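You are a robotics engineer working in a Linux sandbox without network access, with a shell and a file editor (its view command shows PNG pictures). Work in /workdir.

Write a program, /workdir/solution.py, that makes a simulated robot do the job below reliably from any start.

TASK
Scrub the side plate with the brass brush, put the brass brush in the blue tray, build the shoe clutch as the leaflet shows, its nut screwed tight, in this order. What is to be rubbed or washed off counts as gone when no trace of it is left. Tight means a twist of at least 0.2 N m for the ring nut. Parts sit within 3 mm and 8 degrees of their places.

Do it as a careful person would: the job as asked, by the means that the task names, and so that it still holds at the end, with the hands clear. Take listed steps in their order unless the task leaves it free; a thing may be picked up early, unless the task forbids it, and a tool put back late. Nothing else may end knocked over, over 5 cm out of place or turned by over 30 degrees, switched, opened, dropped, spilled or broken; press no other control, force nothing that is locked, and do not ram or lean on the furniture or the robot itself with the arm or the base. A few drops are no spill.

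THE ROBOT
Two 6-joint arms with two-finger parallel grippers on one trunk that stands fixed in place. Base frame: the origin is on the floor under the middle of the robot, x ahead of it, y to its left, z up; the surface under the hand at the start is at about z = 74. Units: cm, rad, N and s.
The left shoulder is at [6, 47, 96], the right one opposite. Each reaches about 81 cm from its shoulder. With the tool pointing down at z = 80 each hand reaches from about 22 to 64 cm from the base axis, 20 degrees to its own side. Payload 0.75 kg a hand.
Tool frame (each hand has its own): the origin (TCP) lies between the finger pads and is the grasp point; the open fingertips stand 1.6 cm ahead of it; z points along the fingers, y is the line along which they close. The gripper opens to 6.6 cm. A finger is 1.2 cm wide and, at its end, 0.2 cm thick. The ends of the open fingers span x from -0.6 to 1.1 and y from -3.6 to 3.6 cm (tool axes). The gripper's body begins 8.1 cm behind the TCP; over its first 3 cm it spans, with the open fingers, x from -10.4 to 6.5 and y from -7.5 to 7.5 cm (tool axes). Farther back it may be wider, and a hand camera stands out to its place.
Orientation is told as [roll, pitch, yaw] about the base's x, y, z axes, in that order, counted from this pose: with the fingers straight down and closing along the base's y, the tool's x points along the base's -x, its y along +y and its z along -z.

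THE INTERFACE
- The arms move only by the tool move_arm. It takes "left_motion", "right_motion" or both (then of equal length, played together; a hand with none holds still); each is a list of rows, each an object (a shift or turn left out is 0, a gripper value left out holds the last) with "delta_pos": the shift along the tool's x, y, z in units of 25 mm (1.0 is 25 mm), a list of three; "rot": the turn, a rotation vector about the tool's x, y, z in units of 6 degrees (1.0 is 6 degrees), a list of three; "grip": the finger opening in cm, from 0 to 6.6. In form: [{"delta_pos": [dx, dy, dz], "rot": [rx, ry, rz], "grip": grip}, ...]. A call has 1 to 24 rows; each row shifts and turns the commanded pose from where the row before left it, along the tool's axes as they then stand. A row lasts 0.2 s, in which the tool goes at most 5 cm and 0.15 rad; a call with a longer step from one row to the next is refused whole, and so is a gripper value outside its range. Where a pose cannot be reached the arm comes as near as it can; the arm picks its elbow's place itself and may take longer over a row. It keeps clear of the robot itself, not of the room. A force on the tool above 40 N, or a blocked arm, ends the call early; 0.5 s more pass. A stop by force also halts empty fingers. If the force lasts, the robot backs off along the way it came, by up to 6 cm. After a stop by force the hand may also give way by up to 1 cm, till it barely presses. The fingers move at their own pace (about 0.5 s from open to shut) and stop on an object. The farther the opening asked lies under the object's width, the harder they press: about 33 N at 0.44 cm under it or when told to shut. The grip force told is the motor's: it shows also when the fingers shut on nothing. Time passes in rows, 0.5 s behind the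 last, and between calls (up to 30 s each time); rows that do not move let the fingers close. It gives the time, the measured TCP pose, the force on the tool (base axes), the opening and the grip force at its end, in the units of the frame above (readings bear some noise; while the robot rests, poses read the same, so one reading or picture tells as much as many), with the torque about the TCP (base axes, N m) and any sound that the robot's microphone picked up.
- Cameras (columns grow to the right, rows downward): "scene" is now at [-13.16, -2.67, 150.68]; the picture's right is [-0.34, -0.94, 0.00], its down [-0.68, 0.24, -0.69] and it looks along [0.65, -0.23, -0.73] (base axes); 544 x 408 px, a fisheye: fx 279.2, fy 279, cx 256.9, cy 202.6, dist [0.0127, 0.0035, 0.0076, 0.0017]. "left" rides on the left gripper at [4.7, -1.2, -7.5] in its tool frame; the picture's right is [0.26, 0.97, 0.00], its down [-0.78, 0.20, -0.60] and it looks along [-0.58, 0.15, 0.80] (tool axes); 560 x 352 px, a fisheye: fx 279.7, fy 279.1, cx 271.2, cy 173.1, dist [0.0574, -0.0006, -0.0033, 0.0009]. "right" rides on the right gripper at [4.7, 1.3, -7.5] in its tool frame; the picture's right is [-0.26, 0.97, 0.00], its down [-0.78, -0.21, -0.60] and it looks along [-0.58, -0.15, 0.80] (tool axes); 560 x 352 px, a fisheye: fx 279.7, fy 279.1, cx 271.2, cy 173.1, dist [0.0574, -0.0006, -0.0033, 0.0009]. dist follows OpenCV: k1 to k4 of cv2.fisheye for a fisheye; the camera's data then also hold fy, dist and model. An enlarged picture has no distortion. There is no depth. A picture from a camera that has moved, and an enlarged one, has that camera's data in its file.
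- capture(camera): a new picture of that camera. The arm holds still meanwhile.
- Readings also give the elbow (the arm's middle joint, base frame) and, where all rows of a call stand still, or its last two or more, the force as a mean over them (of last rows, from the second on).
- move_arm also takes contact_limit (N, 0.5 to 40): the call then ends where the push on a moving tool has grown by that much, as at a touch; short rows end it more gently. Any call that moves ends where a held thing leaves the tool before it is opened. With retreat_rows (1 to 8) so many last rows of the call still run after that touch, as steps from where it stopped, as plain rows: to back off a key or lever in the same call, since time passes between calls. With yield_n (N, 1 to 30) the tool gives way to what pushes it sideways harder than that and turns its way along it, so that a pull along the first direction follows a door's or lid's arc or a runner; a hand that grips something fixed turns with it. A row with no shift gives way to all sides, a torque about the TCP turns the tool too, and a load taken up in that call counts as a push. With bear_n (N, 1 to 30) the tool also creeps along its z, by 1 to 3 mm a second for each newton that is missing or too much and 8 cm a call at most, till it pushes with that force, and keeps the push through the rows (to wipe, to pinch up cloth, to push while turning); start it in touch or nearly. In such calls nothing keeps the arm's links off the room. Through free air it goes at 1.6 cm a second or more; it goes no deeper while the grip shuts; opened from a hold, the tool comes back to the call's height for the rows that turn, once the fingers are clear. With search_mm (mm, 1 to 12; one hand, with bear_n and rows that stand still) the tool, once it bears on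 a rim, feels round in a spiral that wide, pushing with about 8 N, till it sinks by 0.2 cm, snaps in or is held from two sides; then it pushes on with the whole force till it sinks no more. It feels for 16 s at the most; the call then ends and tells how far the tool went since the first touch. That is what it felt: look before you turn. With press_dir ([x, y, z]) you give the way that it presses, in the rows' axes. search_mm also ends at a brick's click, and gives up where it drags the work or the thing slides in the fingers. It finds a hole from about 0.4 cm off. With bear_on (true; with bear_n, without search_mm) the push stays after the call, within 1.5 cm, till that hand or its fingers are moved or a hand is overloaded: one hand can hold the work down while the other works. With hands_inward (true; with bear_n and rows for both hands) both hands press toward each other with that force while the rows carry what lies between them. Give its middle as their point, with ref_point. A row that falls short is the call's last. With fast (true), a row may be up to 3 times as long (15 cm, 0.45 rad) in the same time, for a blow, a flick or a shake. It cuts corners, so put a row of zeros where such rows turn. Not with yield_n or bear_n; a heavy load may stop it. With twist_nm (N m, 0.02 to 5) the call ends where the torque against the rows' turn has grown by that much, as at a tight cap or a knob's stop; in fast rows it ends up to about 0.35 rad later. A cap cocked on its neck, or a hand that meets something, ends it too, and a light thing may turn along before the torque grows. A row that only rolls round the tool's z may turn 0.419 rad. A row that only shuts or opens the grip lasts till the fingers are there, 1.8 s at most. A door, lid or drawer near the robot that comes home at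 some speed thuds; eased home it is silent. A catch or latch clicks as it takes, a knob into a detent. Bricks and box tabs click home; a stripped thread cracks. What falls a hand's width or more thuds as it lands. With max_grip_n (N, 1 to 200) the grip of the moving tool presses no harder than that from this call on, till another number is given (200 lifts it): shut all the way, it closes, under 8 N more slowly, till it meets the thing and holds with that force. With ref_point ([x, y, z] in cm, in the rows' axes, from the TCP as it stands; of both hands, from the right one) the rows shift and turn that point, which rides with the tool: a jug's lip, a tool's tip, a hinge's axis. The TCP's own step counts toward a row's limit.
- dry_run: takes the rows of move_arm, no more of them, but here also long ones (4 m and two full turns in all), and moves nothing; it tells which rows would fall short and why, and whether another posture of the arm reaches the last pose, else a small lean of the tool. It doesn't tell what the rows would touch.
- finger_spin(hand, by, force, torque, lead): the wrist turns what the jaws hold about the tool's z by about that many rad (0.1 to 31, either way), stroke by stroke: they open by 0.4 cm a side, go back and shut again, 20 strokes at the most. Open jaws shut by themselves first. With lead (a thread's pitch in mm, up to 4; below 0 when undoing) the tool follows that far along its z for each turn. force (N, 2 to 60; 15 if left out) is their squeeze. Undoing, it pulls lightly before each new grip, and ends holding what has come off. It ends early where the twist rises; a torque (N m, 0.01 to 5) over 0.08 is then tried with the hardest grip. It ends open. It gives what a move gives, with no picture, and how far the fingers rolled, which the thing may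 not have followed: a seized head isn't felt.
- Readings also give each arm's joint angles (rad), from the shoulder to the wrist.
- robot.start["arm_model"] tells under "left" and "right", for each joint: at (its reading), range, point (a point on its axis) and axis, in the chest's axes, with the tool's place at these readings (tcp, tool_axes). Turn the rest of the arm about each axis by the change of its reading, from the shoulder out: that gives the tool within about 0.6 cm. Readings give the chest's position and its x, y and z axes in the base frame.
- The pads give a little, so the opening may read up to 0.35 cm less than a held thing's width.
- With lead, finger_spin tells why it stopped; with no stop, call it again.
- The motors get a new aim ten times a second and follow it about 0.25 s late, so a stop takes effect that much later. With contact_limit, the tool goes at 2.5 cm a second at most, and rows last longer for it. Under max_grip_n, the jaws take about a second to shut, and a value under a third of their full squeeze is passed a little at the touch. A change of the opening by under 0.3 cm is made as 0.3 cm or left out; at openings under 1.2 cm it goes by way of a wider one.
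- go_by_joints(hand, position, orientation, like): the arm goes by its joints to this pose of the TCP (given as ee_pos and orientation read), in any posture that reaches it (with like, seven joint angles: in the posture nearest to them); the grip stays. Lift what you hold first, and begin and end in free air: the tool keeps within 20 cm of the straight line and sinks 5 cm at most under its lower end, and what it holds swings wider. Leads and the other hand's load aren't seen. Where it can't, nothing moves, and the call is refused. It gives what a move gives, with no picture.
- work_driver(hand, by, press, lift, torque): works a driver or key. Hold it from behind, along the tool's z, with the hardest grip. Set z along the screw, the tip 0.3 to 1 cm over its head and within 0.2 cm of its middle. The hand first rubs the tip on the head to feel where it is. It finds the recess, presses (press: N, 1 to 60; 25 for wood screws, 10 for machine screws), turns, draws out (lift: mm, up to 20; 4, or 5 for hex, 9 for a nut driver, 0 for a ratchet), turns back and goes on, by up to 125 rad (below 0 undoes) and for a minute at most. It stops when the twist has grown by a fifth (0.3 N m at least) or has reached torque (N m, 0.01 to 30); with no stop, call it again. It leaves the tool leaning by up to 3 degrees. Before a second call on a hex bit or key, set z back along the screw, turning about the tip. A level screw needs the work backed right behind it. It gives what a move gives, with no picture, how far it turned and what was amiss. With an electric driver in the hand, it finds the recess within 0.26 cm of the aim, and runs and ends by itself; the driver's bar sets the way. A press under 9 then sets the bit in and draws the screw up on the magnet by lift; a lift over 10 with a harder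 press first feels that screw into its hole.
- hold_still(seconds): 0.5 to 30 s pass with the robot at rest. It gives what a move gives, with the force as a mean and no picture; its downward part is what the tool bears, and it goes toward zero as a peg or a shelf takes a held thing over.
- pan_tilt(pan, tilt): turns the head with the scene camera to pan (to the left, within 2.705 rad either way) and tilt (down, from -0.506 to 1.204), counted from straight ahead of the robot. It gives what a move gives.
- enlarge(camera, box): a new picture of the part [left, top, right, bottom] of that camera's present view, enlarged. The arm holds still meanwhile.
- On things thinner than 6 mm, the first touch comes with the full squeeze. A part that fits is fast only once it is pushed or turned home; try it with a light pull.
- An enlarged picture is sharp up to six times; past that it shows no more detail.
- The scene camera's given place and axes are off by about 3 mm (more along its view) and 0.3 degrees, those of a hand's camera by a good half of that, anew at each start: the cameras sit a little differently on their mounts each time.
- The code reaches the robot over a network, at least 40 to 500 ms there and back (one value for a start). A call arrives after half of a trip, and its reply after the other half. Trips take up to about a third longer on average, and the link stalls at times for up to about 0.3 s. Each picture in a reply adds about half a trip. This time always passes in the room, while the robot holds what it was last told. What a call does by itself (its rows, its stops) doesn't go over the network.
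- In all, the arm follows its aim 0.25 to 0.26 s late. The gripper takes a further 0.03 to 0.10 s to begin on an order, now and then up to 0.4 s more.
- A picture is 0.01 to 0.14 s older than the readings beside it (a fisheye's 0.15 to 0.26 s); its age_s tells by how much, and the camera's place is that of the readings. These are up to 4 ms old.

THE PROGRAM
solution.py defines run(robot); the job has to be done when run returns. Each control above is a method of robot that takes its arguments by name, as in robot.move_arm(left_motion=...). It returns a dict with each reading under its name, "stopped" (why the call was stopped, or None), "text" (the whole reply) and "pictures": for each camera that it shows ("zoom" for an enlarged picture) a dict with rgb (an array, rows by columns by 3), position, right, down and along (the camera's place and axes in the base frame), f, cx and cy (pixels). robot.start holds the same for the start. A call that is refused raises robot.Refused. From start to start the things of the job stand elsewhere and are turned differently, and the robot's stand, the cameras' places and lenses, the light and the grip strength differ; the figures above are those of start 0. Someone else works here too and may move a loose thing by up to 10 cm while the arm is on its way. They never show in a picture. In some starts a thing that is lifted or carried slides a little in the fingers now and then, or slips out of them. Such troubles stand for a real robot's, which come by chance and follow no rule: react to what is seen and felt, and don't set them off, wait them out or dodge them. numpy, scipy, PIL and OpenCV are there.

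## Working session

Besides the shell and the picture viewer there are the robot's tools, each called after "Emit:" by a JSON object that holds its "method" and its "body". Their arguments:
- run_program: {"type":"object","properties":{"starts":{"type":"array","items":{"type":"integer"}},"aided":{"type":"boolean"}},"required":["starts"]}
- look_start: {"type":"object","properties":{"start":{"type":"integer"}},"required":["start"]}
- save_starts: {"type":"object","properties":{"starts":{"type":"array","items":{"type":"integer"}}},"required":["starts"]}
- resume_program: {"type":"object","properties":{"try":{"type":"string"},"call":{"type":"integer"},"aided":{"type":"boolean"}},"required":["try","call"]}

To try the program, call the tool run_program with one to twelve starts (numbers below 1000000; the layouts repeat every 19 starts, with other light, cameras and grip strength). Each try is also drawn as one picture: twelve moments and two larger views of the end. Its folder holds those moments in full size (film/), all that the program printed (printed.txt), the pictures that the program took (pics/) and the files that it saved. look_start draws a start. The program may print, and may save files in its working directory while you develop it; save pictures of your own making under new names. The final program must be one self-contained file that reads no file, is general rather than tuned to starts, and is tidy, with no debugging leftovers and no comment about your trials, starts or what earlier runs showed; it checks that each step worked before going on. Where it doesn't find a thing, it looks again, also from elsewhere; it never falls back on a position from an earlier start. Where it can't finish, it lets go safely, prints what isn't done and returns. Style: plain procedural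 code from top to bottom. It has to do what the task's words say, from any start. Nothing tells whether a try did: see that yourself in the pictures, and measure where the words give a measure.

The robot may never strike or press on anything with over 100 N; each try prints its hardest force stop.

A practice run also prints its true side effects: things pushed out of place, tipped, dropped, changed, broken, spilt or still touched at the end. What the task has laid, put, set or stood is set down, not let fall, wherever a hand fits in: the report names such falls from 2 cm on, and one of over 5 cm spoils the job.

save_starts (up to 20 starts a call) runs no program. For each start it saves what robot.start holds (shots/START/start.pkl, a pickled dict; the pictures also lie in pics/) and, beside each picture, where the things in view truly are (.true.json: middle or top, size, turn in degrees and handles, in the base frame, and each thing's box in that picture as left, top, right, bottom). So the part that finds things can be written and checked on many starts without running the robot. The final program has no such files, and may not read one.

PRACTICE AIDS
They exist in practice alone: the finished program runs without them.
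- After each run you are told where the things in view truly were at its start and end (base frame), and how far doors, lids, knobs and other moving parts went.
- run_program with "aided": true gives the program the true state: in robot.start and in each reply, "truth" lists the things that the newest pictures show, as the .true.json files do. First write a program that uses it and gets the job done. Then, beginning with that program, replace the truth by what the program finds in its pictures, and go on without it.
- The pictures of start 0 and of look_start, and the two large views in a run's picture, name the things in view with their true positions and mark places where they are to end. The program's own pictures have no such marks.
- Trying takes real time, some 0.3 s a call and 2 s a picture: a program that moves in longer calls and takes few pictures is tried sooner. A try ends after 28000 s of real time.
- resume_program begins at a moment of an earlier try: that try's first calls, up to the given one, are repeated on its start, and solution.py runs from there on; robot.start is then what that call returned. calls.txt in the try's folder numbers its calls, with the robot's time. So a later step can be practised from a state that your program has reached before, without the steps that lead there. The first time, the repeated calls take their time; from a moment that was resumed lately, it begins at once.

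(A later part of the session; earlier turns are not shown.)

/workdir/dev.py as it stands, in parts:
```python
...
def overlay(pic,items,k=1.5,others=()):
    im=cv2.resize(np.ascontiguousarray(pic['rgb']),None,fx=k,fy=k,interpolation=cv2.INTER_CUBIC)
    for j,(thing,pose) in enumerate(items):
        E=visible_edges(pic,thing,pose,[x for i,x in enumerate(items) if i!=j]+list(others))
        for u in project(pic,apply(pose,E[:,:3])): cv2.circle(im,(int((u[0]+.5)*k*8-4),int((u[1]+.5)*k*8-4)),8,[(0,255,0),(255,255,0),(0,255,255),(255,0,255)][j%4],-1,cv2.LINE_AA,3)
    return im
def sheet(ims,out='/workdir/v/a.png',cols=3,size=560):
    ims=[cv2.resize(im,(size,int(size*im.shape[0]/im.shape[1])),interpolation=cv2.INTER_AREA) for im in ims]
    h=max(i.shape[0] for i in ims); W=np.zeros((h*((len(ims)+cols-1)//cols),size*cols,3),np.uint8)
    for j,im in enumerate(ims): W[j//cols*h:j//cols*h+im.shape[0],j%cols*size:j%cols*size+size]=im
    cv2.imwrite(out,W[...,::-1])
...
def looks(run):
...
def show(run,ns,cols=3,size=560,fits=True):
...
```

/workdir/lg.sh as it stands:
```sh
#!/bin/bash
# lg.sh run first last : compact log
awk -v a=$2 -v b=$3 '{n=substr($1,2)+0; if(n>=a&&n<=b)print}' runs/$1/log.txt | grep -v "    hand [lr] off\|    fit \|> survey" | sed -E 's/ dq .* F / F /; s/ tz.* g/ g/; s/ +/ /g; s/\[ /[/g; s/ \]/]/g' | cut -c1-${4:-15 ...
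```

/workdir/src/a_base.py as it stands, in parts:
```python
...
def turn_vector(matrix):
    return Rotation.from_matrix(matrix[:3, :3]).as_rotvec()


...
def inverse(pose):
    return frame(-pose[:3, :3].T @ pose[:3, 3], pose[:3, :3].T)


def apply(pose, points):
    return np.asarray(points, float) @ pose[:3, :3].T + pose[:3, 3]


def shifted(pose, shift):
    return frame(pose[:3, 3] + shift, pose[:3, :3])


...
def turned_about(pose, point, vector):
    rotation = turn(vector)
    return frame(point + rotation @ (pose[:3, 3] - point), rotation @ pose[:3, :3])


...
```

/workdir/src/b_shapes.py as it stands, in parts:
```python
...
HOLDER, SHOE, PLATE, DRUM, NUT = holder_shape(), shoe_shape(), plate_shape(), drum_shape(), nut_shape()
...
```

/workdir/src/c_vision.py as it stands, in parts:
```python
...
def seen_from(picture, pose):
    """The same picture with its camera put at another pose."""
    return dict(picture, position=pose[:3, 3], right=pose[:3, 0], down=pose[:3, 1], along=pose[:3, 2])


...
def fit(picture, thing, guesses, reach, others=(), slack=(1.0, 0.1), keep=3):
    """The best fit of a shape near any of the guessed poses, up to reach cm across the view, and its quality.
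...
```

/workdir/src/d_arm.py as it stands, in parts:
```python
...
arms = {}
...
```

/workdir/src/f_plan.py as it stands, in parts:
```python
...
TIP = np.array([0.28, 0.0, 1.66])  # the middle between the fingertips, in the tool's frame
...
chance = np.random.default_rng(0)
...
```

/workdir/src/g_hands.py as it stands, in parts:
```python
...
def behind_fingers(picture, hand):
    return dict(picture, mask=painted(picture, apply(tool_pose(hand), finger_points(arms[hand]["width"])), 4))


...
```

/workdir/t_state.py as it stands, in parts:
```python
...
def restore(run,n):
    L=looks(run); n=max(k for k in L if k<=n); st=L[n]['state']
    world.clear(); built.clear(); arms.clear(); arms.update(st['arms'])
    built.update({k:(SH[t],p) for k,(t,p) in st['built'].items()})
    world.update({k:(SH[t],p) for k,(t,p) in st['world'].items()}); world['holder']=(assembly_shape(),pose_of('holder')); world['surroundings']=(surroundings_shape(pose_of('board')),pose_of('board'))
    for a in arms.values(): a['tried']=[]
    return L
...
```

```bash
cd /workdir; ./lg.sh 016_start66 362 402 210; python3 -c "
from dev import *
L=looks('016_start66'); ns=[n for n in L if 378<=n<=399]; print(ns); show('016_start66',ns[-9:],cols=3,size=520)"
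```

```text
[362 485] ===== fit_next_part
[362 485] fit_plate
[362 485] plan_move plate 0.5
[362 485] -> plan_move right merit 1.28 p28>p28 to [52.73 -6.76 86.] yaw 0 goal True cpu0.5
[362 485] take right plate
[363 492] move r 16 to [34.88 4.45 81.92] by [7. 48.74 -16.14] err [-0.39 0.48 -0.14] F [-5. -15. 3.] w4.58 e0.84 s5 g0.0 
[365 493] move r 2 to [35.81 4.16 79.97] by [1.32 -0.77 -2.27] err [0.13 -0.25 -0.05] F [0. 1. 4.] w4.58 e0.85 s5 g0.0 
[367 495] move r 2 to [36.8 4.09 78.] by [0.85 0.18 -1.89] err [-0.08 0.15 0.02] F [-6. -14. 3.] w4.58 e0.80 s6 g0.0 
[370 498] move r 6 to [36.78 4.17 80.38] by [0. 0. 2.5] err [-0.11 -0.02 -0.32] F [4. 9. -8.] w2.89 e0.79 s6 g33.1 
[371 498] -> take w 2.89 of 3.1 in hand d [-0.17 0.05 -0.05] r [-0. -6.6 -0.9] cpu1.0
[371 498] approach_holder right
[372 503] move r 13 to [54.92 -8.4 89.4] by [18.25 -12.55 9.34] err [-0.14 -0.06 -0.31] F [-16. -14. -3.] w2.89 e0.54 s7 g33.0 
[374 505] move r 3 to [50.54 -9.61 87.17] by [-4.26 -1.32 -1.75] err [0.11 0.06 0.13] F [15. 14. -5.] w2.89 e0.96 s3 g32.4 
[376 507] move r 5 to [50.54 -9.61 86.48] by [-0.41 -0.25 -0.83] err [-0.01 -0.02 -0.08] F [0. 1. 3.] w2.89 e1.01 s3 g33.0 
[377 507] misfit z10.60 [-0.03 -0.11 -0.09] [-0.02 -0.08 -0.09] [-0.05 -0.08 -0.12] r [0.4 -0.1 -0.3]
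[378 508] move r 2 to [50.54 -9.61 83.49] by [0.05 0.08 -2.88] err [-0.02 -0.02 0.06] F [1. -0. 3.] w2.89 e1.03 s3 g32.1 
[379 508] slip_over right 6.207320541239303 0.5
[380 510] move r 5 to [50.54 -9.61 82.5] by [0.18 -0.04 -1.06] err [0.04 0.07 -0.] F [1. 1. 4.] w2.89 e1.02 s3 g32.7 
[381 510] misfit z6.61 [0.03 0.07 -0.07] [-0.01 0.01 0.02] [0.06 0.02 -0.03] r [0.5 0.7 0.7]
[382 512] move r 5 to [50.54 -9.61 82.49] by [-0.07 0. 0.03] err [-0.07 0.08 -0.08] F [1. 1. 4.] w2.89 e1.03 s3 g33.1 
[383 512] misfit z6.61 [-0.07 0.05 -0.02] [0.03 0.22 -0.1] [-0.16 0.21 -0.03] r [-0.7 -0.5 -2.]
[384 514] move r 5 to [50.53 -9.61 82.49] by [0.17 -0.25 0.03] err [-0.01 -0.18 -0.04] F [-2. -3. 3.] w2.89 e1.04 s3 g32.5 
[385 514] misfit z6.61 [-0.04 -0.14 -0.17] [-0.12 -0.27 -0.1] [0.03 -0.27 -0.12] r [0.2 0.7 1.5]
[386 516] move r 5 to [50.53 -9.61 82.49] by [-0.04 0.28 0.11] err [0.06 0.09 0.13] F [1. 0. 4.] w2.89 e1.03 s3 g32.8 
[387 516] misfit z6.61 [0.08 0.05 0.19] [0.1 0.08 0.17] [0.06 0.08 0.17] r [0. -0.3 -0.4]
[388 518] move r 5 to [50.54 -9.61 82.49] by [-0.06 -0.09 -0.16] err [0.03 0.11 -0.06] F [2. 1. 3.] w2.89 e1.03 s3 g33.5 
[389 518] misfit z6.61 [-0. 0.14 -0.01] [-0.02 0.11 -0.02] [0.02 0.11 -0.03] r [0.1 -0.2 0.4]
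[389 518] sink right
[390 520] move r 3 to [50.55 -9.5 81.58] by [0. 0. -0.88] err [-0.04 -0.04 0.04] F [-0. 0. 5.] w2.89 e1.04 s3 g33.2 
[391 520] misfit z5.71 [-0.08 0.17 0.04] [-0.14 0.06 0.2] [-0.03 0.08 0.06] r [1.3 1. 1.2]
[391 520] let_go right 0.7
[393 523] move r 3 to [49.17 -9.6 85.36] by [-1.34 0.03 3.73] err [0.06 -0.1 0.35] F [12. 11. -6.] w3.59 e1.08 s2 g0.1 
[393 523] check_seat right plate
[394 523] misfit z4.80 [-0.28 0.19 0.98] [-0.4 -0.02 0.86] [-0.12 0.02 0.21] r [6.3 -4.7 2.3]
[394 523] check_seat FAILED the plate lies 0.4 cm beside and 1.0 cm above its seat
[394 523] fit_plate FAILED the plate lies 0.4 cm beside and 1.0 cm above its seat
[394 523] FAILED STEP fit_next_part Failed('the plate lies 0.4 cm beside and 1.0 cm above its seat')
[394 523] free_hand left
[394 523] free_hand right
[394 523] let_go right 0.8
[396 526] move r 3 to [47.83 -9.7 89.44] by [-1.35 0.03 3.73] err [-0.01 -0.08 0.37] F [12. 12. -4.] w4.39 e1.09 s1 g0.0 
[397 529] move r 12 to [28. -44. 98.] by [-19.81 -34.23 8.19] err [-0.34 -0.18 0.09] F [7. 1. 0.] w4.39 e2.06 s-30 g0.0 
[397 529] survey
[400 529] find_on_holder plate
[400 529] fit_above
[400 529] -> fit_above 0.5 cpu0.8
[401 529] ===== fit_next_part
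[401 529] fit_plate
[401 529] plan_move plate 0.5
[401 529] -> plan_move right merit -2.61 p33>p32 to [52.66 -6.77 86.] yaw -120 goal True cpu0.8
[401 529] fit_plate FAILED no hand can take the plate where it is to go
[401 529] FAILED STEP fit_next_part Failed('no hand can take the plate where it is to go')
[401 529] free_hand left
[401 529] free_hand right
[401 529] survey
[379, 381, 383, 385, 387, 389, 391, 394, 398, 399]
```

View /workdir/v/a.png

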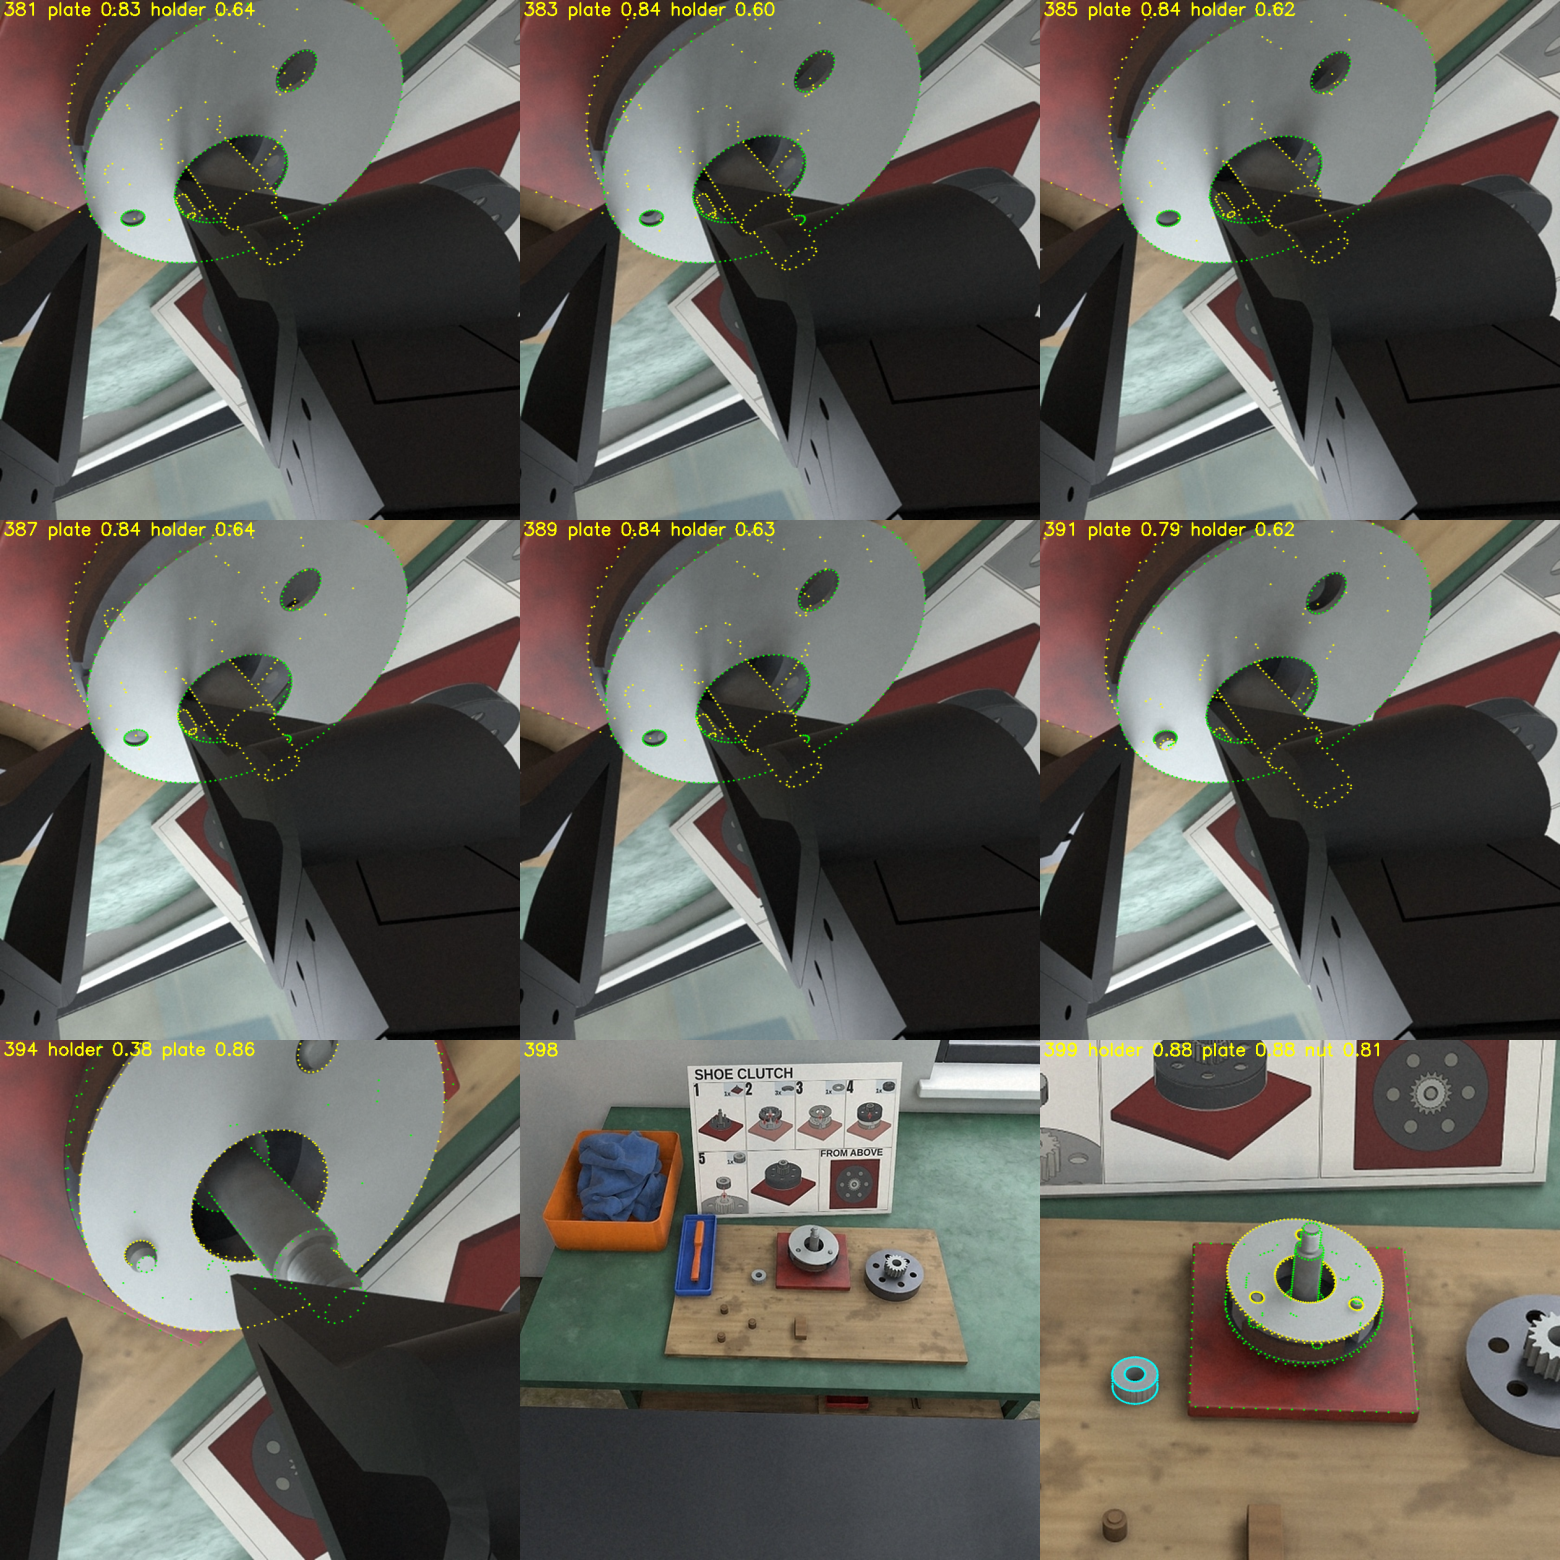

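```bash
cd /workdir; ./lg.sh 016_start61 140 215 190 | grep -v "^\[[0-9 ]*\] \(free_hand\|survey\|fit_above\|-> fit_above\)" | head -90; grep "> survey" runs/016_start61/log.txt | sed -n '3,6p' | cut -c1-420; python3 -c "
from dev import *
L=looks('016_start61'); ns=[n for n in L if 150<=n<=190]; print([(n,L[n]['camera'][0]) for n in ns])"
```

```text
[141 272] move l 24 to [28. 44. 98.] by [-19.07 18.46 16.88] err [-0.34 -0.01 0.] F [9. -1. 1.] w2.64 e1.97 s-30 g0.1 
[149 272] ===== fit_next_part
[149 272] fit_shoe shoe 2
[149 272] plan_move shoe 2 3.0
[149 272] -> plan_move right merit 0.96 p55>p54 to [53.7 3.42 79.1] yaw -120 goal True cpu0.3
[149 272] take right shoe 2
[150 281] move r 17 to [40.96 -9.83 80.05] by [13.45 34.24 -18.16] err [0.02 0.25 -0.51] F [-6. -7. 5.] w4.20 e1.78 s-8 g0.1 
[152 283] move r 2 to [42.53 -10.7 78.77] by [1.55 -1.12 -0.87] err [-0.13 0. -0.] F [-6. -8. 5.] w4.20 e1.76 s-7 g0.0 
[154 285] move r 2 to [44.23 -10.17 77.45] by [1.83 0.53 -1.27] err [-0. 0.02 -0.01] F [-6. -6. 6.] w4.20 e1.69 s-6 g0.2 
[157 288] move r 6 to [44.28 -10.1 79.9] by [0. 0. 2.5] err [-0.08 -0.01 -0.26] F [6. 8. -12.] w2.44 e1.71 s-6 g32.0 
[158 288] take FAILED the shoe 2 is not clear to see in the right hand
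[158 288] fit_shoe FAILED the shoe 2 is not clear to see in the right hand
[158 288] FAILED STEP fit_next_part Failed('the shoe 2 is not clear to see in the right hand')
[159 291] move r 6 to [44.2 -10.11 82.14] by [0. 0. 2.5] err [-0.05 -0.11 -0.11] F [4. 7. -12.] w2.44 e1.72 s-6 g31.8 
[159 291] set_aside right
[159 291] put_down right
[160 293] move r 3 to [39.37 -6.28 79.84] by [-4.78 3.94 -2.19] err [-0.03 0.17 0.23] F [-4. -10. 4.] w2.48 e1.53 s-4 g31.2 
[162 295] move r 2 to [39.37 -6.28 78.54] by [0.03 -0.17 -1.53] err [0.15 0. -0.03] F [-4. -8. 5.] w2.48 e1.52 s-4 g31.8 
[163 296] move r 4 to [39.37 -6.28 76.84] by [-0.15 -0. -1.67] err [0.28 0.36 0.93] F [-4. -7. 10.] w2.48 e1.50 s-4 g32.0 
[163 296] let_go right
[165 299] move r 3 to [36.59 -6.15 79.7] by [-2.84 -0.16 2.53] err [-0.02 0.03 0.2] F [4. 10. -9.] w3.88 e1.58 s-6 g0.1 
[166 303] move r 15 to [28. -44. 98.] by [-8.57 -37.88 18.11] err [-0.34 0.1 0.24] F [8. 2. 0.] w3.88 e2.07 s-30 g0.0 
[174 303] ===== fit_next_part
[174 303] fit_shoe shoe 2
[174 303] plan_move shoe 2 3.0
[174 303] -> plan_move right merit 1.16 p47>p47 to [53.7 3.42 79.1] yaw -120 goal True cpu0.3
[174 303] take right shoe 2
[175 311] move r 15 to [37.32 -5.17 80.59] by [9.66 38.73 -17.6] err [-0.37 0.29 -0.62] F [-4. -9. 5.] w4.16 e1.60 s-5 g0.1 
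[177 313] move r 2 to [38.65 -6.01 79.08] by [1.7 -1.13 -1.09] err [0.21 0.04 -0.02] F [-4. -9. 5.] w4.16 e1.58 s-5 g0.1 
[179 314] move r 2 to [40.25 -5.62 77.55] by [1.39 0.35 -1.42] err [-0.25 -0.01 -0.05] F [-4. -7. 6.] w4.16 e1.54 s-4 g0.0 
[182 318] move r 6 to [40.07 -5.54 79.99] by [0. 0. 2.5] err [-0.11 -0.38 -0.24] F [6. 10. -11.] w2.60 e1.57 s-4 g31.4 
[183 318] -> take w 2.6 of 2.6 in hand d [-0.2 0.08 0.12] r [-3.4 0.2 0.3] cpu0.4
[183 318] approach_holder right
[184 321] ! move_arm stopped in row 6 (right hand): the held thing left the tool; the commanded pose is now the measured one 
[184 321] move r 5 to [46.4 3.04 87.83] by [6.44 8.96 8.08] err [-0.01 0.09 0.] F [-1. -5. -1.] w0.00 e0.88 s7 g23.6 STOP
[184 321] approach_holder FAILED the shoe 2 has slipped out of the right hand
[184 321] fit_shoe FAILED the shoe 2 has slipped out of the right hand
[184 321] FAILED STEP fit_next_part Failed('the shoe 2 has slipped out of the right hand')
[184 321] let_go right 0.8
[186 324] move r 3 to [43.86 2.75 90.72] by [-2.53 -0.35 2.89] err [-0.15 0.21 0.03] F [9. 18. -4.] w0.80 e0.96 s6 g0.1 
[187 328] move r 15 to [28. -44. 98.] by [-15.71 -46.96 7.25] err [-0.05 0.27 0.14] F [9. 2. 1.] w0.80 e2.08 s-30 g0.0 
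[195 328] ===== fit_next_part
[195 328] fit_shoe shoe 3
[195 328] plan_move shoe 3 3.0
[195 328] -> plan_move right merit 0.85 p4>p5 to [34.55 -8.95 75.2] yaw -30 goal False cpu1.0
[195 328] take right shoe 3
[196 343] move r 10 to [45.97 -20.17 82.02] by [18.02 23.56 -16.04] err [-0.28 0.37 -0.5] F [-10. -6. 4.] w4.08 e1.31 s-4 g0.0 
[198 345] move r 2 to [45.34 -20.23 79.72] by [-0.35 -0.43 -1.53] err [0.22 0.07 0.09] F [1. 1. 4.] w4.08 e1.35 s-5 g0.1 
[200 347] move r 2 to [45.35 -20.16 77.51] by [-0.21 0. -2.25] err [-0.04 -0. -0.01] F [2. 1. 4.] w4.08 e1.37 s-5 g0.2 
[203 350] move r 6 to [45.33 -20.19 79.94] by [0. 0. 2.5] err [-0.12 -0.01 -0.1] F [1. 1. -10.] w2.48 e1.37 s-5 g31.8 
[204 350] -> take w 2.48 of 2.6 in hand d [-0.06 0.07 -0.14] r [-3.5 0.6 -2.8] cpu0.5
[204 350] put_down right
[205 354] move r 12 to [38.16 -8.27 79.86] by [-7.05 11.93 0.02] err [0.1 0.13 0.08] F [-8. -12. 1.] w2.48 e1.15 s-1 g31.7 
[207 356] move r 1 to [38.16 -8.27 78.57] by [-0.1 -0.13 -1.37] err [-0.12 -0.05 -0.06] F [1. 2. 3.] w2.48 e1.17 s-2 g31.9 
[208 358] move r 4 to [38.16 -8.27 76.87] by [0.12 0.05 -1.64] err [0.21 0.27 0.51] F [-6. -5. 4.] w2.48 e1.15 s-1 g32.6 
[208 358] let_go right
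[210 360] move r 3 to [38.51 -8.04 81.21] by [0.08 -0.05 4.] err [0.1 -0.04 0.07] F [2. 3. -7.] w3.88 e1.13 s-1 g0.2 
[210 360] plan_move shoe 3 3.0
[210 360] -> plan_move left merit 1.32 p47>p47 to [53.7 3.42 79.1] yaw 0 goal True cpu0.3
[210 360] take left shoe 3
[211 364] move r 13 to [28. -44. 98.] by [-10.61 -35.92 16.72] err [-0.1 -0.1 0.14] F [8. 2. 0.] w3.88 e2.06 s-30 g0.1 
[212 368] move l 15 to [37.89 -4.72 80.56] by [10.16 -48.78 -17.62] err [-0.26 -0.26 -0.79] F [-8. 8. 6.] w4.12 e1.15 s3 g0.0 
[214 370] move l 3 to [39.21 -5.33 78.96] by [1.58 -0.35 -0.1] err [0.04 0.07 -0.24] F [9. -9. -8.] w4.12 e1.23 s3 g0.1 
[174 303]    -> survey {'board': ([48.2, 3.6, 75.2], 0), 'holder': ([53.7, 3.4, 79.2], 0), 'tray': ([53.8, 25.8, 76.1], 0), 'brush': ([54.2, 25.7, 76.9], 4), 'shoe 1': ([31.3, -19.9, 75.5], 30), 'shoe 3': ([45.6, -19.6, 76.0], 1), 'plate': ([38.5, 17.7, 76.8], 2), 'drum': ([58.1, -15.8, 78.1], 0), 'nut': ([32.9, -0.4, 75.8], 2), 'shoe 2': ([40.9, -4.0, 76.0], 0)} cpu1.4
[195 328]    -> survey {'board': ([48.2, 3.6, 75.2], 0), 'holder': ([53.7, 3.4, 79.2], 0), 'tray': ([53.9, 25.8, 76.1], 0), 'brush': ([54.2, 25.7, 76.9], 4), 'shoe 1': ([31.3, -19.9, 75.5], 30), 'shoe 3': ([45.6, -19.6, 76.0], 1), 'plate': ([38.5, 17.7, 76.9], 2), 'drum': ([58.1, -15.8, 78.0], 0), 'nut': ([32.9, -0.4, 75.8], 2)} cpu7.8
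[251 408]    -> survey {'board': ([48.2, 3.6, 75.2], 0), 'holder': ([53.7, 3.4, 79.2], 0), 'tray': ([53.8, 25.8, 76.1], 0), 'brush': ([54.2, 25.7, 76.9], 4), 'shoe 1': ([31.3, -19.9, 75.5], 30), 'plate': ([38.5, 17.7, 76.8], 2), 'drum': ([58.1, -15.8, 78.0], 0), 'nut': ([32.9, -0.4, 75.8], 2)} cpu8.9
[290 474]    -> survey {'board': ([48.2, 3.6, 75.2], 0), 'holder': ([53.7, 3.4, 79.2], 0), 'tray': ([53.9, 25.8, 76.1], 0), 'brush': ([54.2, 25.7, 76.9], 4), 'plate': ([38.5, 17.7, 76.8], 2), 'drum': ([58.1, -15.8, 78.0], 0), 'nut': ([32.9, -0.4, 75.8], 2)} cpu9.4
[(151, 'r'), (153, 'r'), (155, 'r'), (158, 'r'), (161, 'r'), (167, 's'), (168, 's'), (169, 's'), (170, 's'), (171, 's'), (172, 's'), (173, 's'), (174, 's'), (176, 'r'), (178, 'r'), (180, 'r'), (183, 'r'), (188, 's'), (189, 's'), (190, 's')]
```

```bash
cd /workdir; ./lg.sh 016_start61 290 330 190 | grep -v "^\[[0-9 ]*\] \(free_hand\|survey\|fit_above\|-> fit_above\)" | head -30; python3 -c "
from dev import *
L=looks('016_start61'); ns=[n for n in L if 280<=n<=305]; print([(n,L[n]['camera'][0]) for n in ns]); show('016_start61',[155,158,161,188,189,291],cols=3,size=520)"
```

```text
[290 474] ===== fit_next_part
[290 474] find_on_holder shoe 2
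[291 474] fit_shoe shoe 2
[291 474] plan_move shoe 2 3.0
[291 474] -> plan_move right merit -2.90 p23>p24 to [53.72 3.44 79.1] yaw 120 goal True cpu0.6
[291 474] plan_hand_over shoe 2 3.0
[291 474] -> plan_hand_over merit -9.00 cpu0.5
[291 474] fit_shoe FAILED no hand can take the shoe 2 where it is to go
[291 474] FAILED STEP fit_next_part Failed('no hand can take the shoe 2 where it is to go')
[294 474] find_on_holder shoe 2
[297 474] ===== fit_next_part
[297 474] fit_shoe shoe 2
[297 474] plan_move shoe 2 3.0
[297 474] -> plan_move right merit -2.92 p23>p24 to [53.72 3.44 79.1] yaw 120 goal True cpu0.6
[297 474] plan_hand_over shoe 2 3.0
[297 474] -> plan_hand_over merit -9.00 cpu0.5
[297 474] fit_shoe FAILED no hand can take the shoe 2 where it is to go
[297 474] FAILED STEP fit_next_part Failed('no hand can take the shoe 2 where it is to go')
[300 474] find_on_holder shoe 2
[303 474] ===== fit_next_part
[303 474] fit_shoe shoe 2
[303 474] plan_move shoe 2 3.0
[303 474] -> plan_move left merit -2.92 p26>p24 to [53.72 3.44 79.1] yaw 120 goal True cpu0.5
[303 474] plan_hand_over shoe 2 3.0
[303 474] -> plan_hand_over merit -9.00 cpu0.5
[303 474] fit_shoe FAILED no hand can take the shoe 2 where it is to go
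[303 474] FAILED STEP fit_next_part Failed('no hand can take the shoe 2 where it is to go')
[306 474] find_on_holder shoe 2
[309 474] ===== fit_next_part
[309 474] fit_shoe shoe 2
[(280, 'r'), (283, 'r'), (285, 's'), (286, 's'), (287, 's'), (288, 's'), (289, 's'), (290, 's'), (291, 's'), (292, 's'), (293, 's'), (294, 's'), (295, 's'), (296, 's'), (297, 's'), (298, 's'), (299, 's'), (300, 's'), (301, 's'), (302, 's'), (303, 's'), (304, 's'), (305, 's')]
```

View /workdir/v/a.png

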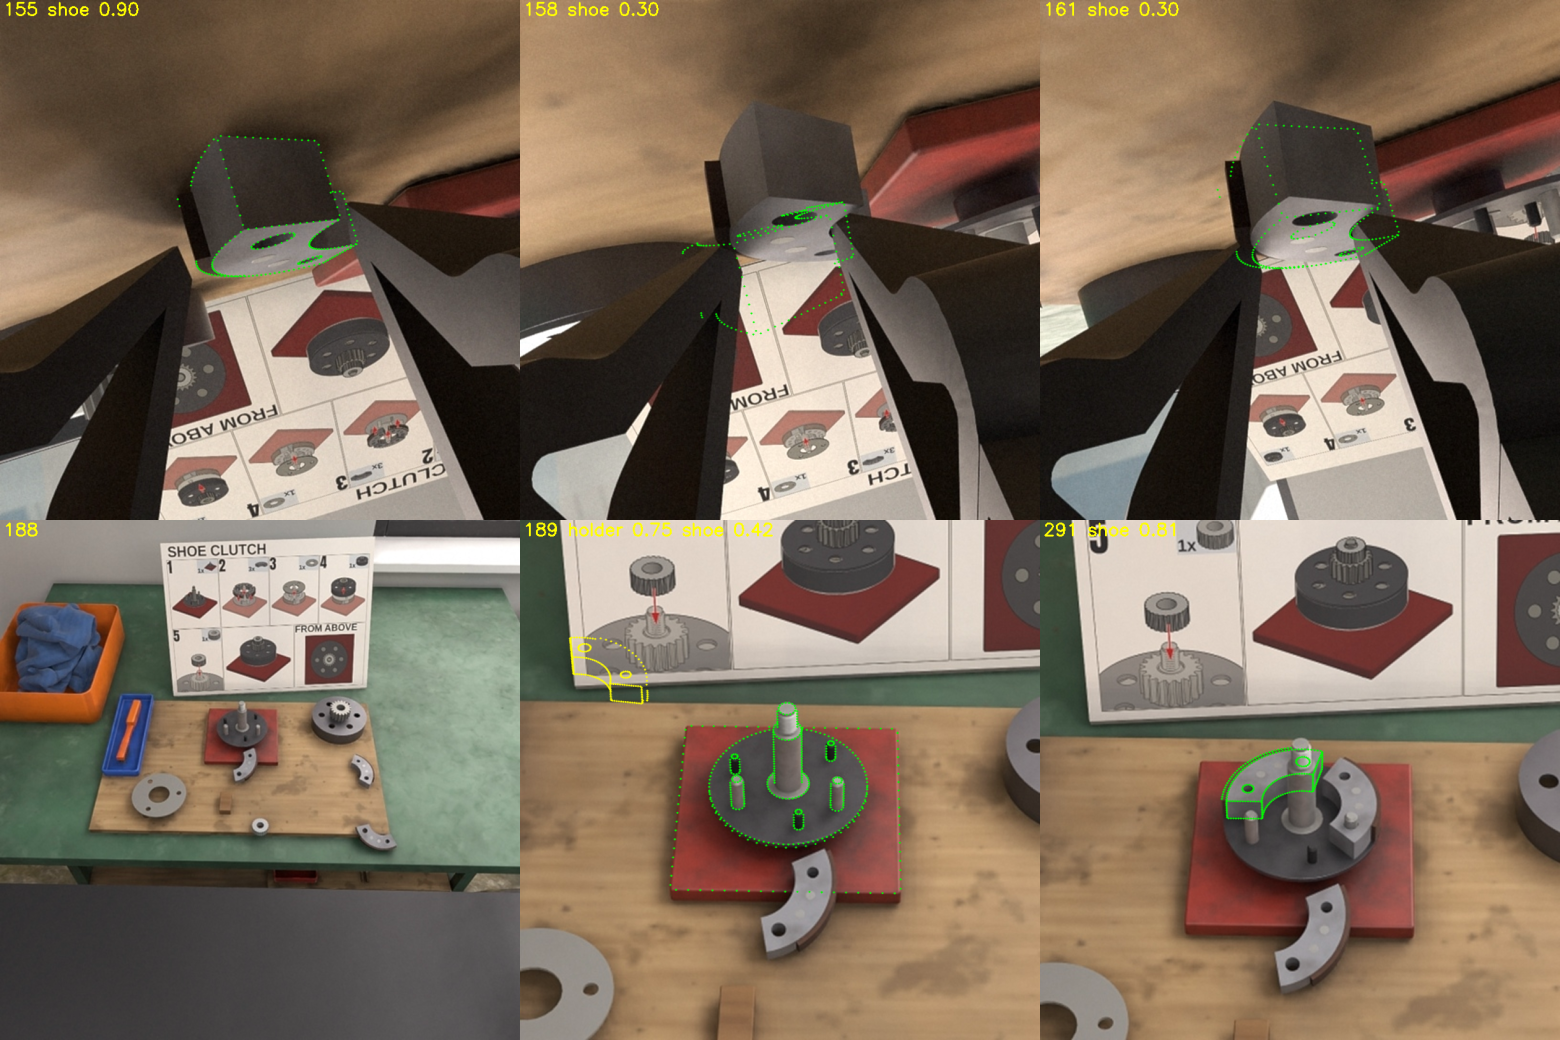

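```bash
cd /workdir; cat t_resurvey.py; cat mkstate.py; head -c 600 state.py; cat ed.py; cat fake.py | head -120
```

```text
"""replay the recorded surveys of runs with the present code; report what differs from the truth"""
from dev import *
import dev,os
KEY=dict(plate='side plate',tray='blue tray',shoe='clutch shoe',brush='brass brush')
def setstate(s):
    world.clear(); built.clear()
    for n,(t,p) in s['world'].items(): world[n]=(SH[t],p)
    for n,(t,p) in s['built'].items(): built[n]=(SH[t],p)
    if 'holder' in world: world['holder']=(assembly_shape(),pose_of('holder'))
    for h in HANDS: arms[h]=dict(s['arms'][h])
ims=[]
for run in sys.argv[1:]:
    L=looks(run); ns=list(L); last_seen.clear(); seen=set()
    for j,n in enumerate(ns):
        r=L[n]
        if r['camera']!='scene' or r['pic']['f']>700: 
            if r['camera']!='scene':
                for nm,(t,p) in r['state']['world'].items():
                    if nm in LOOSE: last_seen[nm]=p
            continue
        pics=[r['pic']]
        for m in ns[j+1:]:
            if L[m]['camera']!='scene' or L[m]['pic']['f']<=700: break
            pics.append(L[m]['pic'])
        setstate(r['state']); head['lens']=None
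        def z(robot,camera,lens,point,radius):
            if radius>40: return pics[0]
            return min(pics,key=lambda p:np.abs(project(p,point)-272).max() if p is not pics[0] else 272-radius*p['f']/100*.8)
        dev.zoom=z
        try: survey(None)
        except Failed as e: print(run[4:],n,'FAILED',e); continue
        out=[]
        for nm,(th,pose) in world.items():
            if nm not in LOOSE: continue
            last_seen[nm]=pose
            cen=apply(pose,dict(shoe=(2.4,1.8,.75),drum=(0,0,2.4),brush=(0,0,1.6)).get(th['name'],th['middle']))
            c=[t for t in r['truth'] if KEY.get(th['name'],th['name']) in t['name'] and 'centre' in t and 'goal' not in t['name'] and 'board' not in t['name']]
            if not c: out.append(nm+' ?'); continue
            t=min(c,key=lambda t:norm(cen-t['centre'])); d=cen-t['centre']; dt=np.degrees(lean_of(pose))-t['tilt']
            if norm(d[:2])>1.5 or abs(d[2])>.6 or abs(dt)>6: out.append(f"{nm} d{d.round(1)} t{dt:.0f}")
        msg=f"missing {missing(LOOSE)} {out}"
        if (out or missing(LOOSE)) and msg[:30] not in seen: print(run[4:],n,list(built)[-1:],msg,flush=True); seen.add(msg[:30])
import sys,pickle,base64,zlib
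from dev import *
run,n=sys.argv[1],int(sys.argv[2])
st=looks(run)[n]['state']
def plain(x):
    if isinstance(x,np.ndarray): return ('A',x.tolist())
    if isinstance(x,dict): return {k:plain(v) for k,v in x.items()}
    if isinstance(x,(list,tuple)): return [plain(v) for v in x]
    if isinstance(x,np.generic): return x.item()
    return x
open('state.py','w').write('_STATE = '+repr(plain(st))+'''
def _unplain(x):
    if isinstance(x, tuple): return np.array(x[1])
    if isinstance(x, dict): return {k: _unplain(v) for k, v in x.items()}
    if isinstance(x, list): return [_unplain(v) for v in x]
    return x
def restore(robot):
    st = _unplain(_STATE); sh = dict(holder=HOLDER, shoe=SHOE, plate=PLATE, drum=DRUM, nut=NUT, brush=BRUSH, tray=TRAY, board=BOARD, surroundings=SURROUNDINGS)
    for n, (t, p) in st["world"].items(): world[n] = (sh[t], p)
    for n, (t, p) in st["built"].items(): built[n] = (sh[t], p)
    world["holder"] = (assembly_shape(), pose_of("holder"))
    for h, a in st["arms"].items(): arms[h] = dict(a, lens=robot.capture(camera=h)["pictures"][h])
    head["lens"] = robot.capture(camera="scene")["pictures"]["scene"]
''')
_STATE = {'arms': {'left': {'twist': ('A', [[1.0, 0.0, 0.0], [0.0, 1.0, 0.0], [0.0, 0.0, 1.0]]), 'offset': ('A', [0.0, 0.0, -0.2269157988212953]), 'holds': None, 'tried': [('A', [[-0.6012822079738266, -0.5965359783638122, 0.53160561781423, 40.15905815653789], [-0.5293728834301681, 0.7957503546241319, 0.2941865452470552, 29.567019308162653], [-0.5985182174862763, -0.10452846326765346, -0.7942605011606414, 77.77888749794978], [0.0, 0.0, 0.0, 1.0]]), ('A', [[0.7456670586242738, 0.5939844401419104, -0.301932314520862, 40.77623525839835], [0.4773322943741302, -0.7923467251389763, -0.379921765511095def sub(f,a,b,n=1):
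    f=f if '/' in f else '/workdir/src/'+f
    s=open(f).read(); assert a in s,(f,a); open(f,'w').write(s.replace(a,b,n))
def cut(f,first,nxt,new):
    f='/workdir/src/'+f; s=open(f).read(); a=s.index(first); b=s.index(nxt,a+1) if nxt else len(s); open(f,'w').write(s[:a]+new+s[b:])
"""Offline stand-in: ideal kinematics, blank pictures, fits return their guess."""
import sys,os,pickle,glob,time,numpy as np
from scipy.spatial.transform import Rotation
os.makedirs('/tmp/fake'+sys.argv[1],exist_ok=True); os.chdir('/tmp/fake'+sys.argv[1])
for f in ('looks.pkl',):
    if os.path.exists(f): os.remove(f)
i=int(sys.argv[1]); G={}
exec(compile(open('/workdir/solution.py').read(),'solution.py','exec'),G)
g=type('g',(),{'__getattr__':lambda s,k:G[k]})()
start=pickle.load(open(f'/workdir/shots/{i}/start.pkl','rb'))
pics=[e.get('pic',e) for e in pickle.load(open(sorted(glob.glob(f'/workdir/runs/00[67]_start{i%19}/log.pkl'))[-1],'rb'))]
class R:
    class Refused(Exception): pass
    def __init__(s):
        s.start=start; s.t=0; s.calls=0; s.pics=0
        s.T={h:g.frame(start[h+'_ee_pos'],Rotation.from_euler('xyz',start[h+'_orientation']).as_matrix()@g.TOOL_DOWN) for h in g.HANDS}; s.w={h:6.6 for h in g.HANDS}
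    def reply(s,text='',**k):
        s.calls+=1; s.t+=.3; r=dict(t=s.t,stopped=None,text=text,**k)
        for h,T in s.T.items():
            q=g.joints_for(h,T)+np.array([1.5,10,-1,-1,6,5])*0e-3; T=g.pose_for(h,q)
            r.update({h+'_ee_pos':T[:3,3].tolist(),h+'_orientation':Rotation.from_matrix(T[:3,:3]@g.TOOL_DOWN).as_euler('xyz').tolist(),h+'_grip_width':s.w[h],h+'_contact_force':[0,0,0],h+'_torque':[0,0,0],h+'_grip_force':0})
        return r
    def move_arm(s,**k):
        text=''; n=0
        for h in g.HANDS:
            rows=k.get(h+'_motion',[]); assert len(rows)<=24; n=max(n,len(rows))
            for row in rows:
                d=np.array(row.get('delta_pos',[0,0,0]))*2.5; w=np.array(row.get('rot',[0,0,0]))*np.radians(6); m=3 if k.get('fast') else 1
                assert np.linalg.norm(d)<=5*m and np.linalg.norm(w)<=.15*m,(d,w)
                s.T[h]=s.T[h]@g.frame(d,g.turn(w)); q=g.joints_for(h,s.T[h])
                if (q<g.JOINT_LOW-.2).any() or (q>g.JOINT_HIGH+.1).any() or q[2]<.01: text='out of reach'; print('REACH',h,q.round(2))
                if 'grip' in row:
                    s.w[h]=row['grip']
                    if row['grip']==0:
                        tip=g.apply(s.T[h],g.TIP); n_=min((x for x in g.world if x in g.LOOSE),key=lambda x:g.gap_to([g.world[x]],tip[None])[0])
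                        s.w[h]=dict(shoe=2.35,plate=2.8,drum=3.8,nut=2.6,brush=1.4)[g.world[n_][0]['name']]
        s.t+=.2*n+.5; return s.reply(text)
    def dry_run(s,**k): return s.reply("ok")
    def pan_tilt(s,**k): return s.reply()
    def hold_still(s,seconds): s.t+=seconds; return s.reply()
    def capture(s,camera): s.pics+=1; return s.reply(pictures={camera:pics[0] if camera=='scene' else start['pictures'][camera]})
    def enlarge(s,camera,box): s.pics+=1; return s.reply(pictures={'zoom':dict(pics[1],f=400.,rgb=pics[1]['rgb'].copy())})
real=G['survey']; done=[]
def survey(robot):
    if done: r.pics+=5; return
    done.append(1); z=G['zoom']
    G['zoom']=lambda robot,camera,lens,point,radius: pics[1] if radius>40 else min(pics[1:],key=lambda p:np.abs(g.project(p,point)-272).max() if p is not pics[1] else 272-radius*p['f']/100*.8)
    real(robot); G['zoom']=z
    G['fit']=lambda picture,thing,guesses,*a,**k:(guesses[len(guesses)//2],.8)
    G['refine']=lambda picture,thing,pose,*a,**k:(pose,.8)
G['survey']=survey; G['rusty_sectors']=lambda robot: np.zeros(6,bool)
if len(sys.argv)>2: exec(sys.argv[2],G)
r=R(); t0=time.time(); G['run'](r); print('sim',round(r.t),'calls',r.calls,'pics',r.pics,'cpu',round(time.time()-t0),'real min',round((2.3*(r.t+time.time()-t0)+.3*r.calls+2*r.pics)/60))
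```

```bash
cd /workdir; cat > t_p1.py <<'E'
from t_state import *
L=restore('016_start61',158); r=L[158]; pic=r['pic']; arm=arms['right']
pic=behind_fingers(pic,'right'); view=seen_from(pic,arm['mount'])
res=[]
for k in range(6):
    gs=[shifted(turned_about(arm['in_hand'],TIP,chance.normal(0,.2,3)),chance.normal(0,.2,3)) for _ in range(40)]
    t=time.time(); p,q=fit(view,SHOE,gs,0.8,(),(0.4,0.2,0.4,0.2,0.25,0.2),8)
    print(round(q,2),np.degrees(turn_vector(p@inverse(arm['in_hand']))).round(1),apply(p@inverse(arm['in_hand']),TIP)-TIP,time.time()-t); res.append((q,p))
q,p=max(res,key=lambda x:x[0]); sheet([overlay(view,[(SHOE,p)]),overlay(view,[(SHOE,arm['in_hand'])])],cols=2)
E
python3 t_p1.py; grep -c "not clear to see in" runs/01[46]*/log.txt | grep -v ":0"; grep "take FAILED.*not clear to see in" runs/01[46]*/log.txt
```

```text
0.51 [-14.    7.    7.8] [ 0.02 -0.21  0.16] 0.17682099342346191
0.57 [13.   7.2 11.8] [-1.47  0.52 -0.39] 0.1085665225982666
0.73 [ 0.5 16.4 27.5] [ 0.3  -0.49  0.08] 0.11232542991638184
0.56 [-11.    7.1  11.6] [ 0.11 -0.52  0.18] 0.10540509223937988
0.51 [-9.4  7.2 12.4] [ 0.25 -0.11 -0.25] 0.11654281616210938
0.51 [-20.4  13.5  16.1] [ 0.01  0.51 -0.11] 0.10800576210021973
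runs/014_start44/log.txt:3
runs/016_start61/log.txt:3
runs/016_start66/log.txt:2
runs/014_start44/log.txt:[778 968] take FAILED the shoe 3 is not clear to see in the right hand
runs/016_start61/log.txt:[158 288] take FAILED the shoe 2 is not clear to see in the right hand
```

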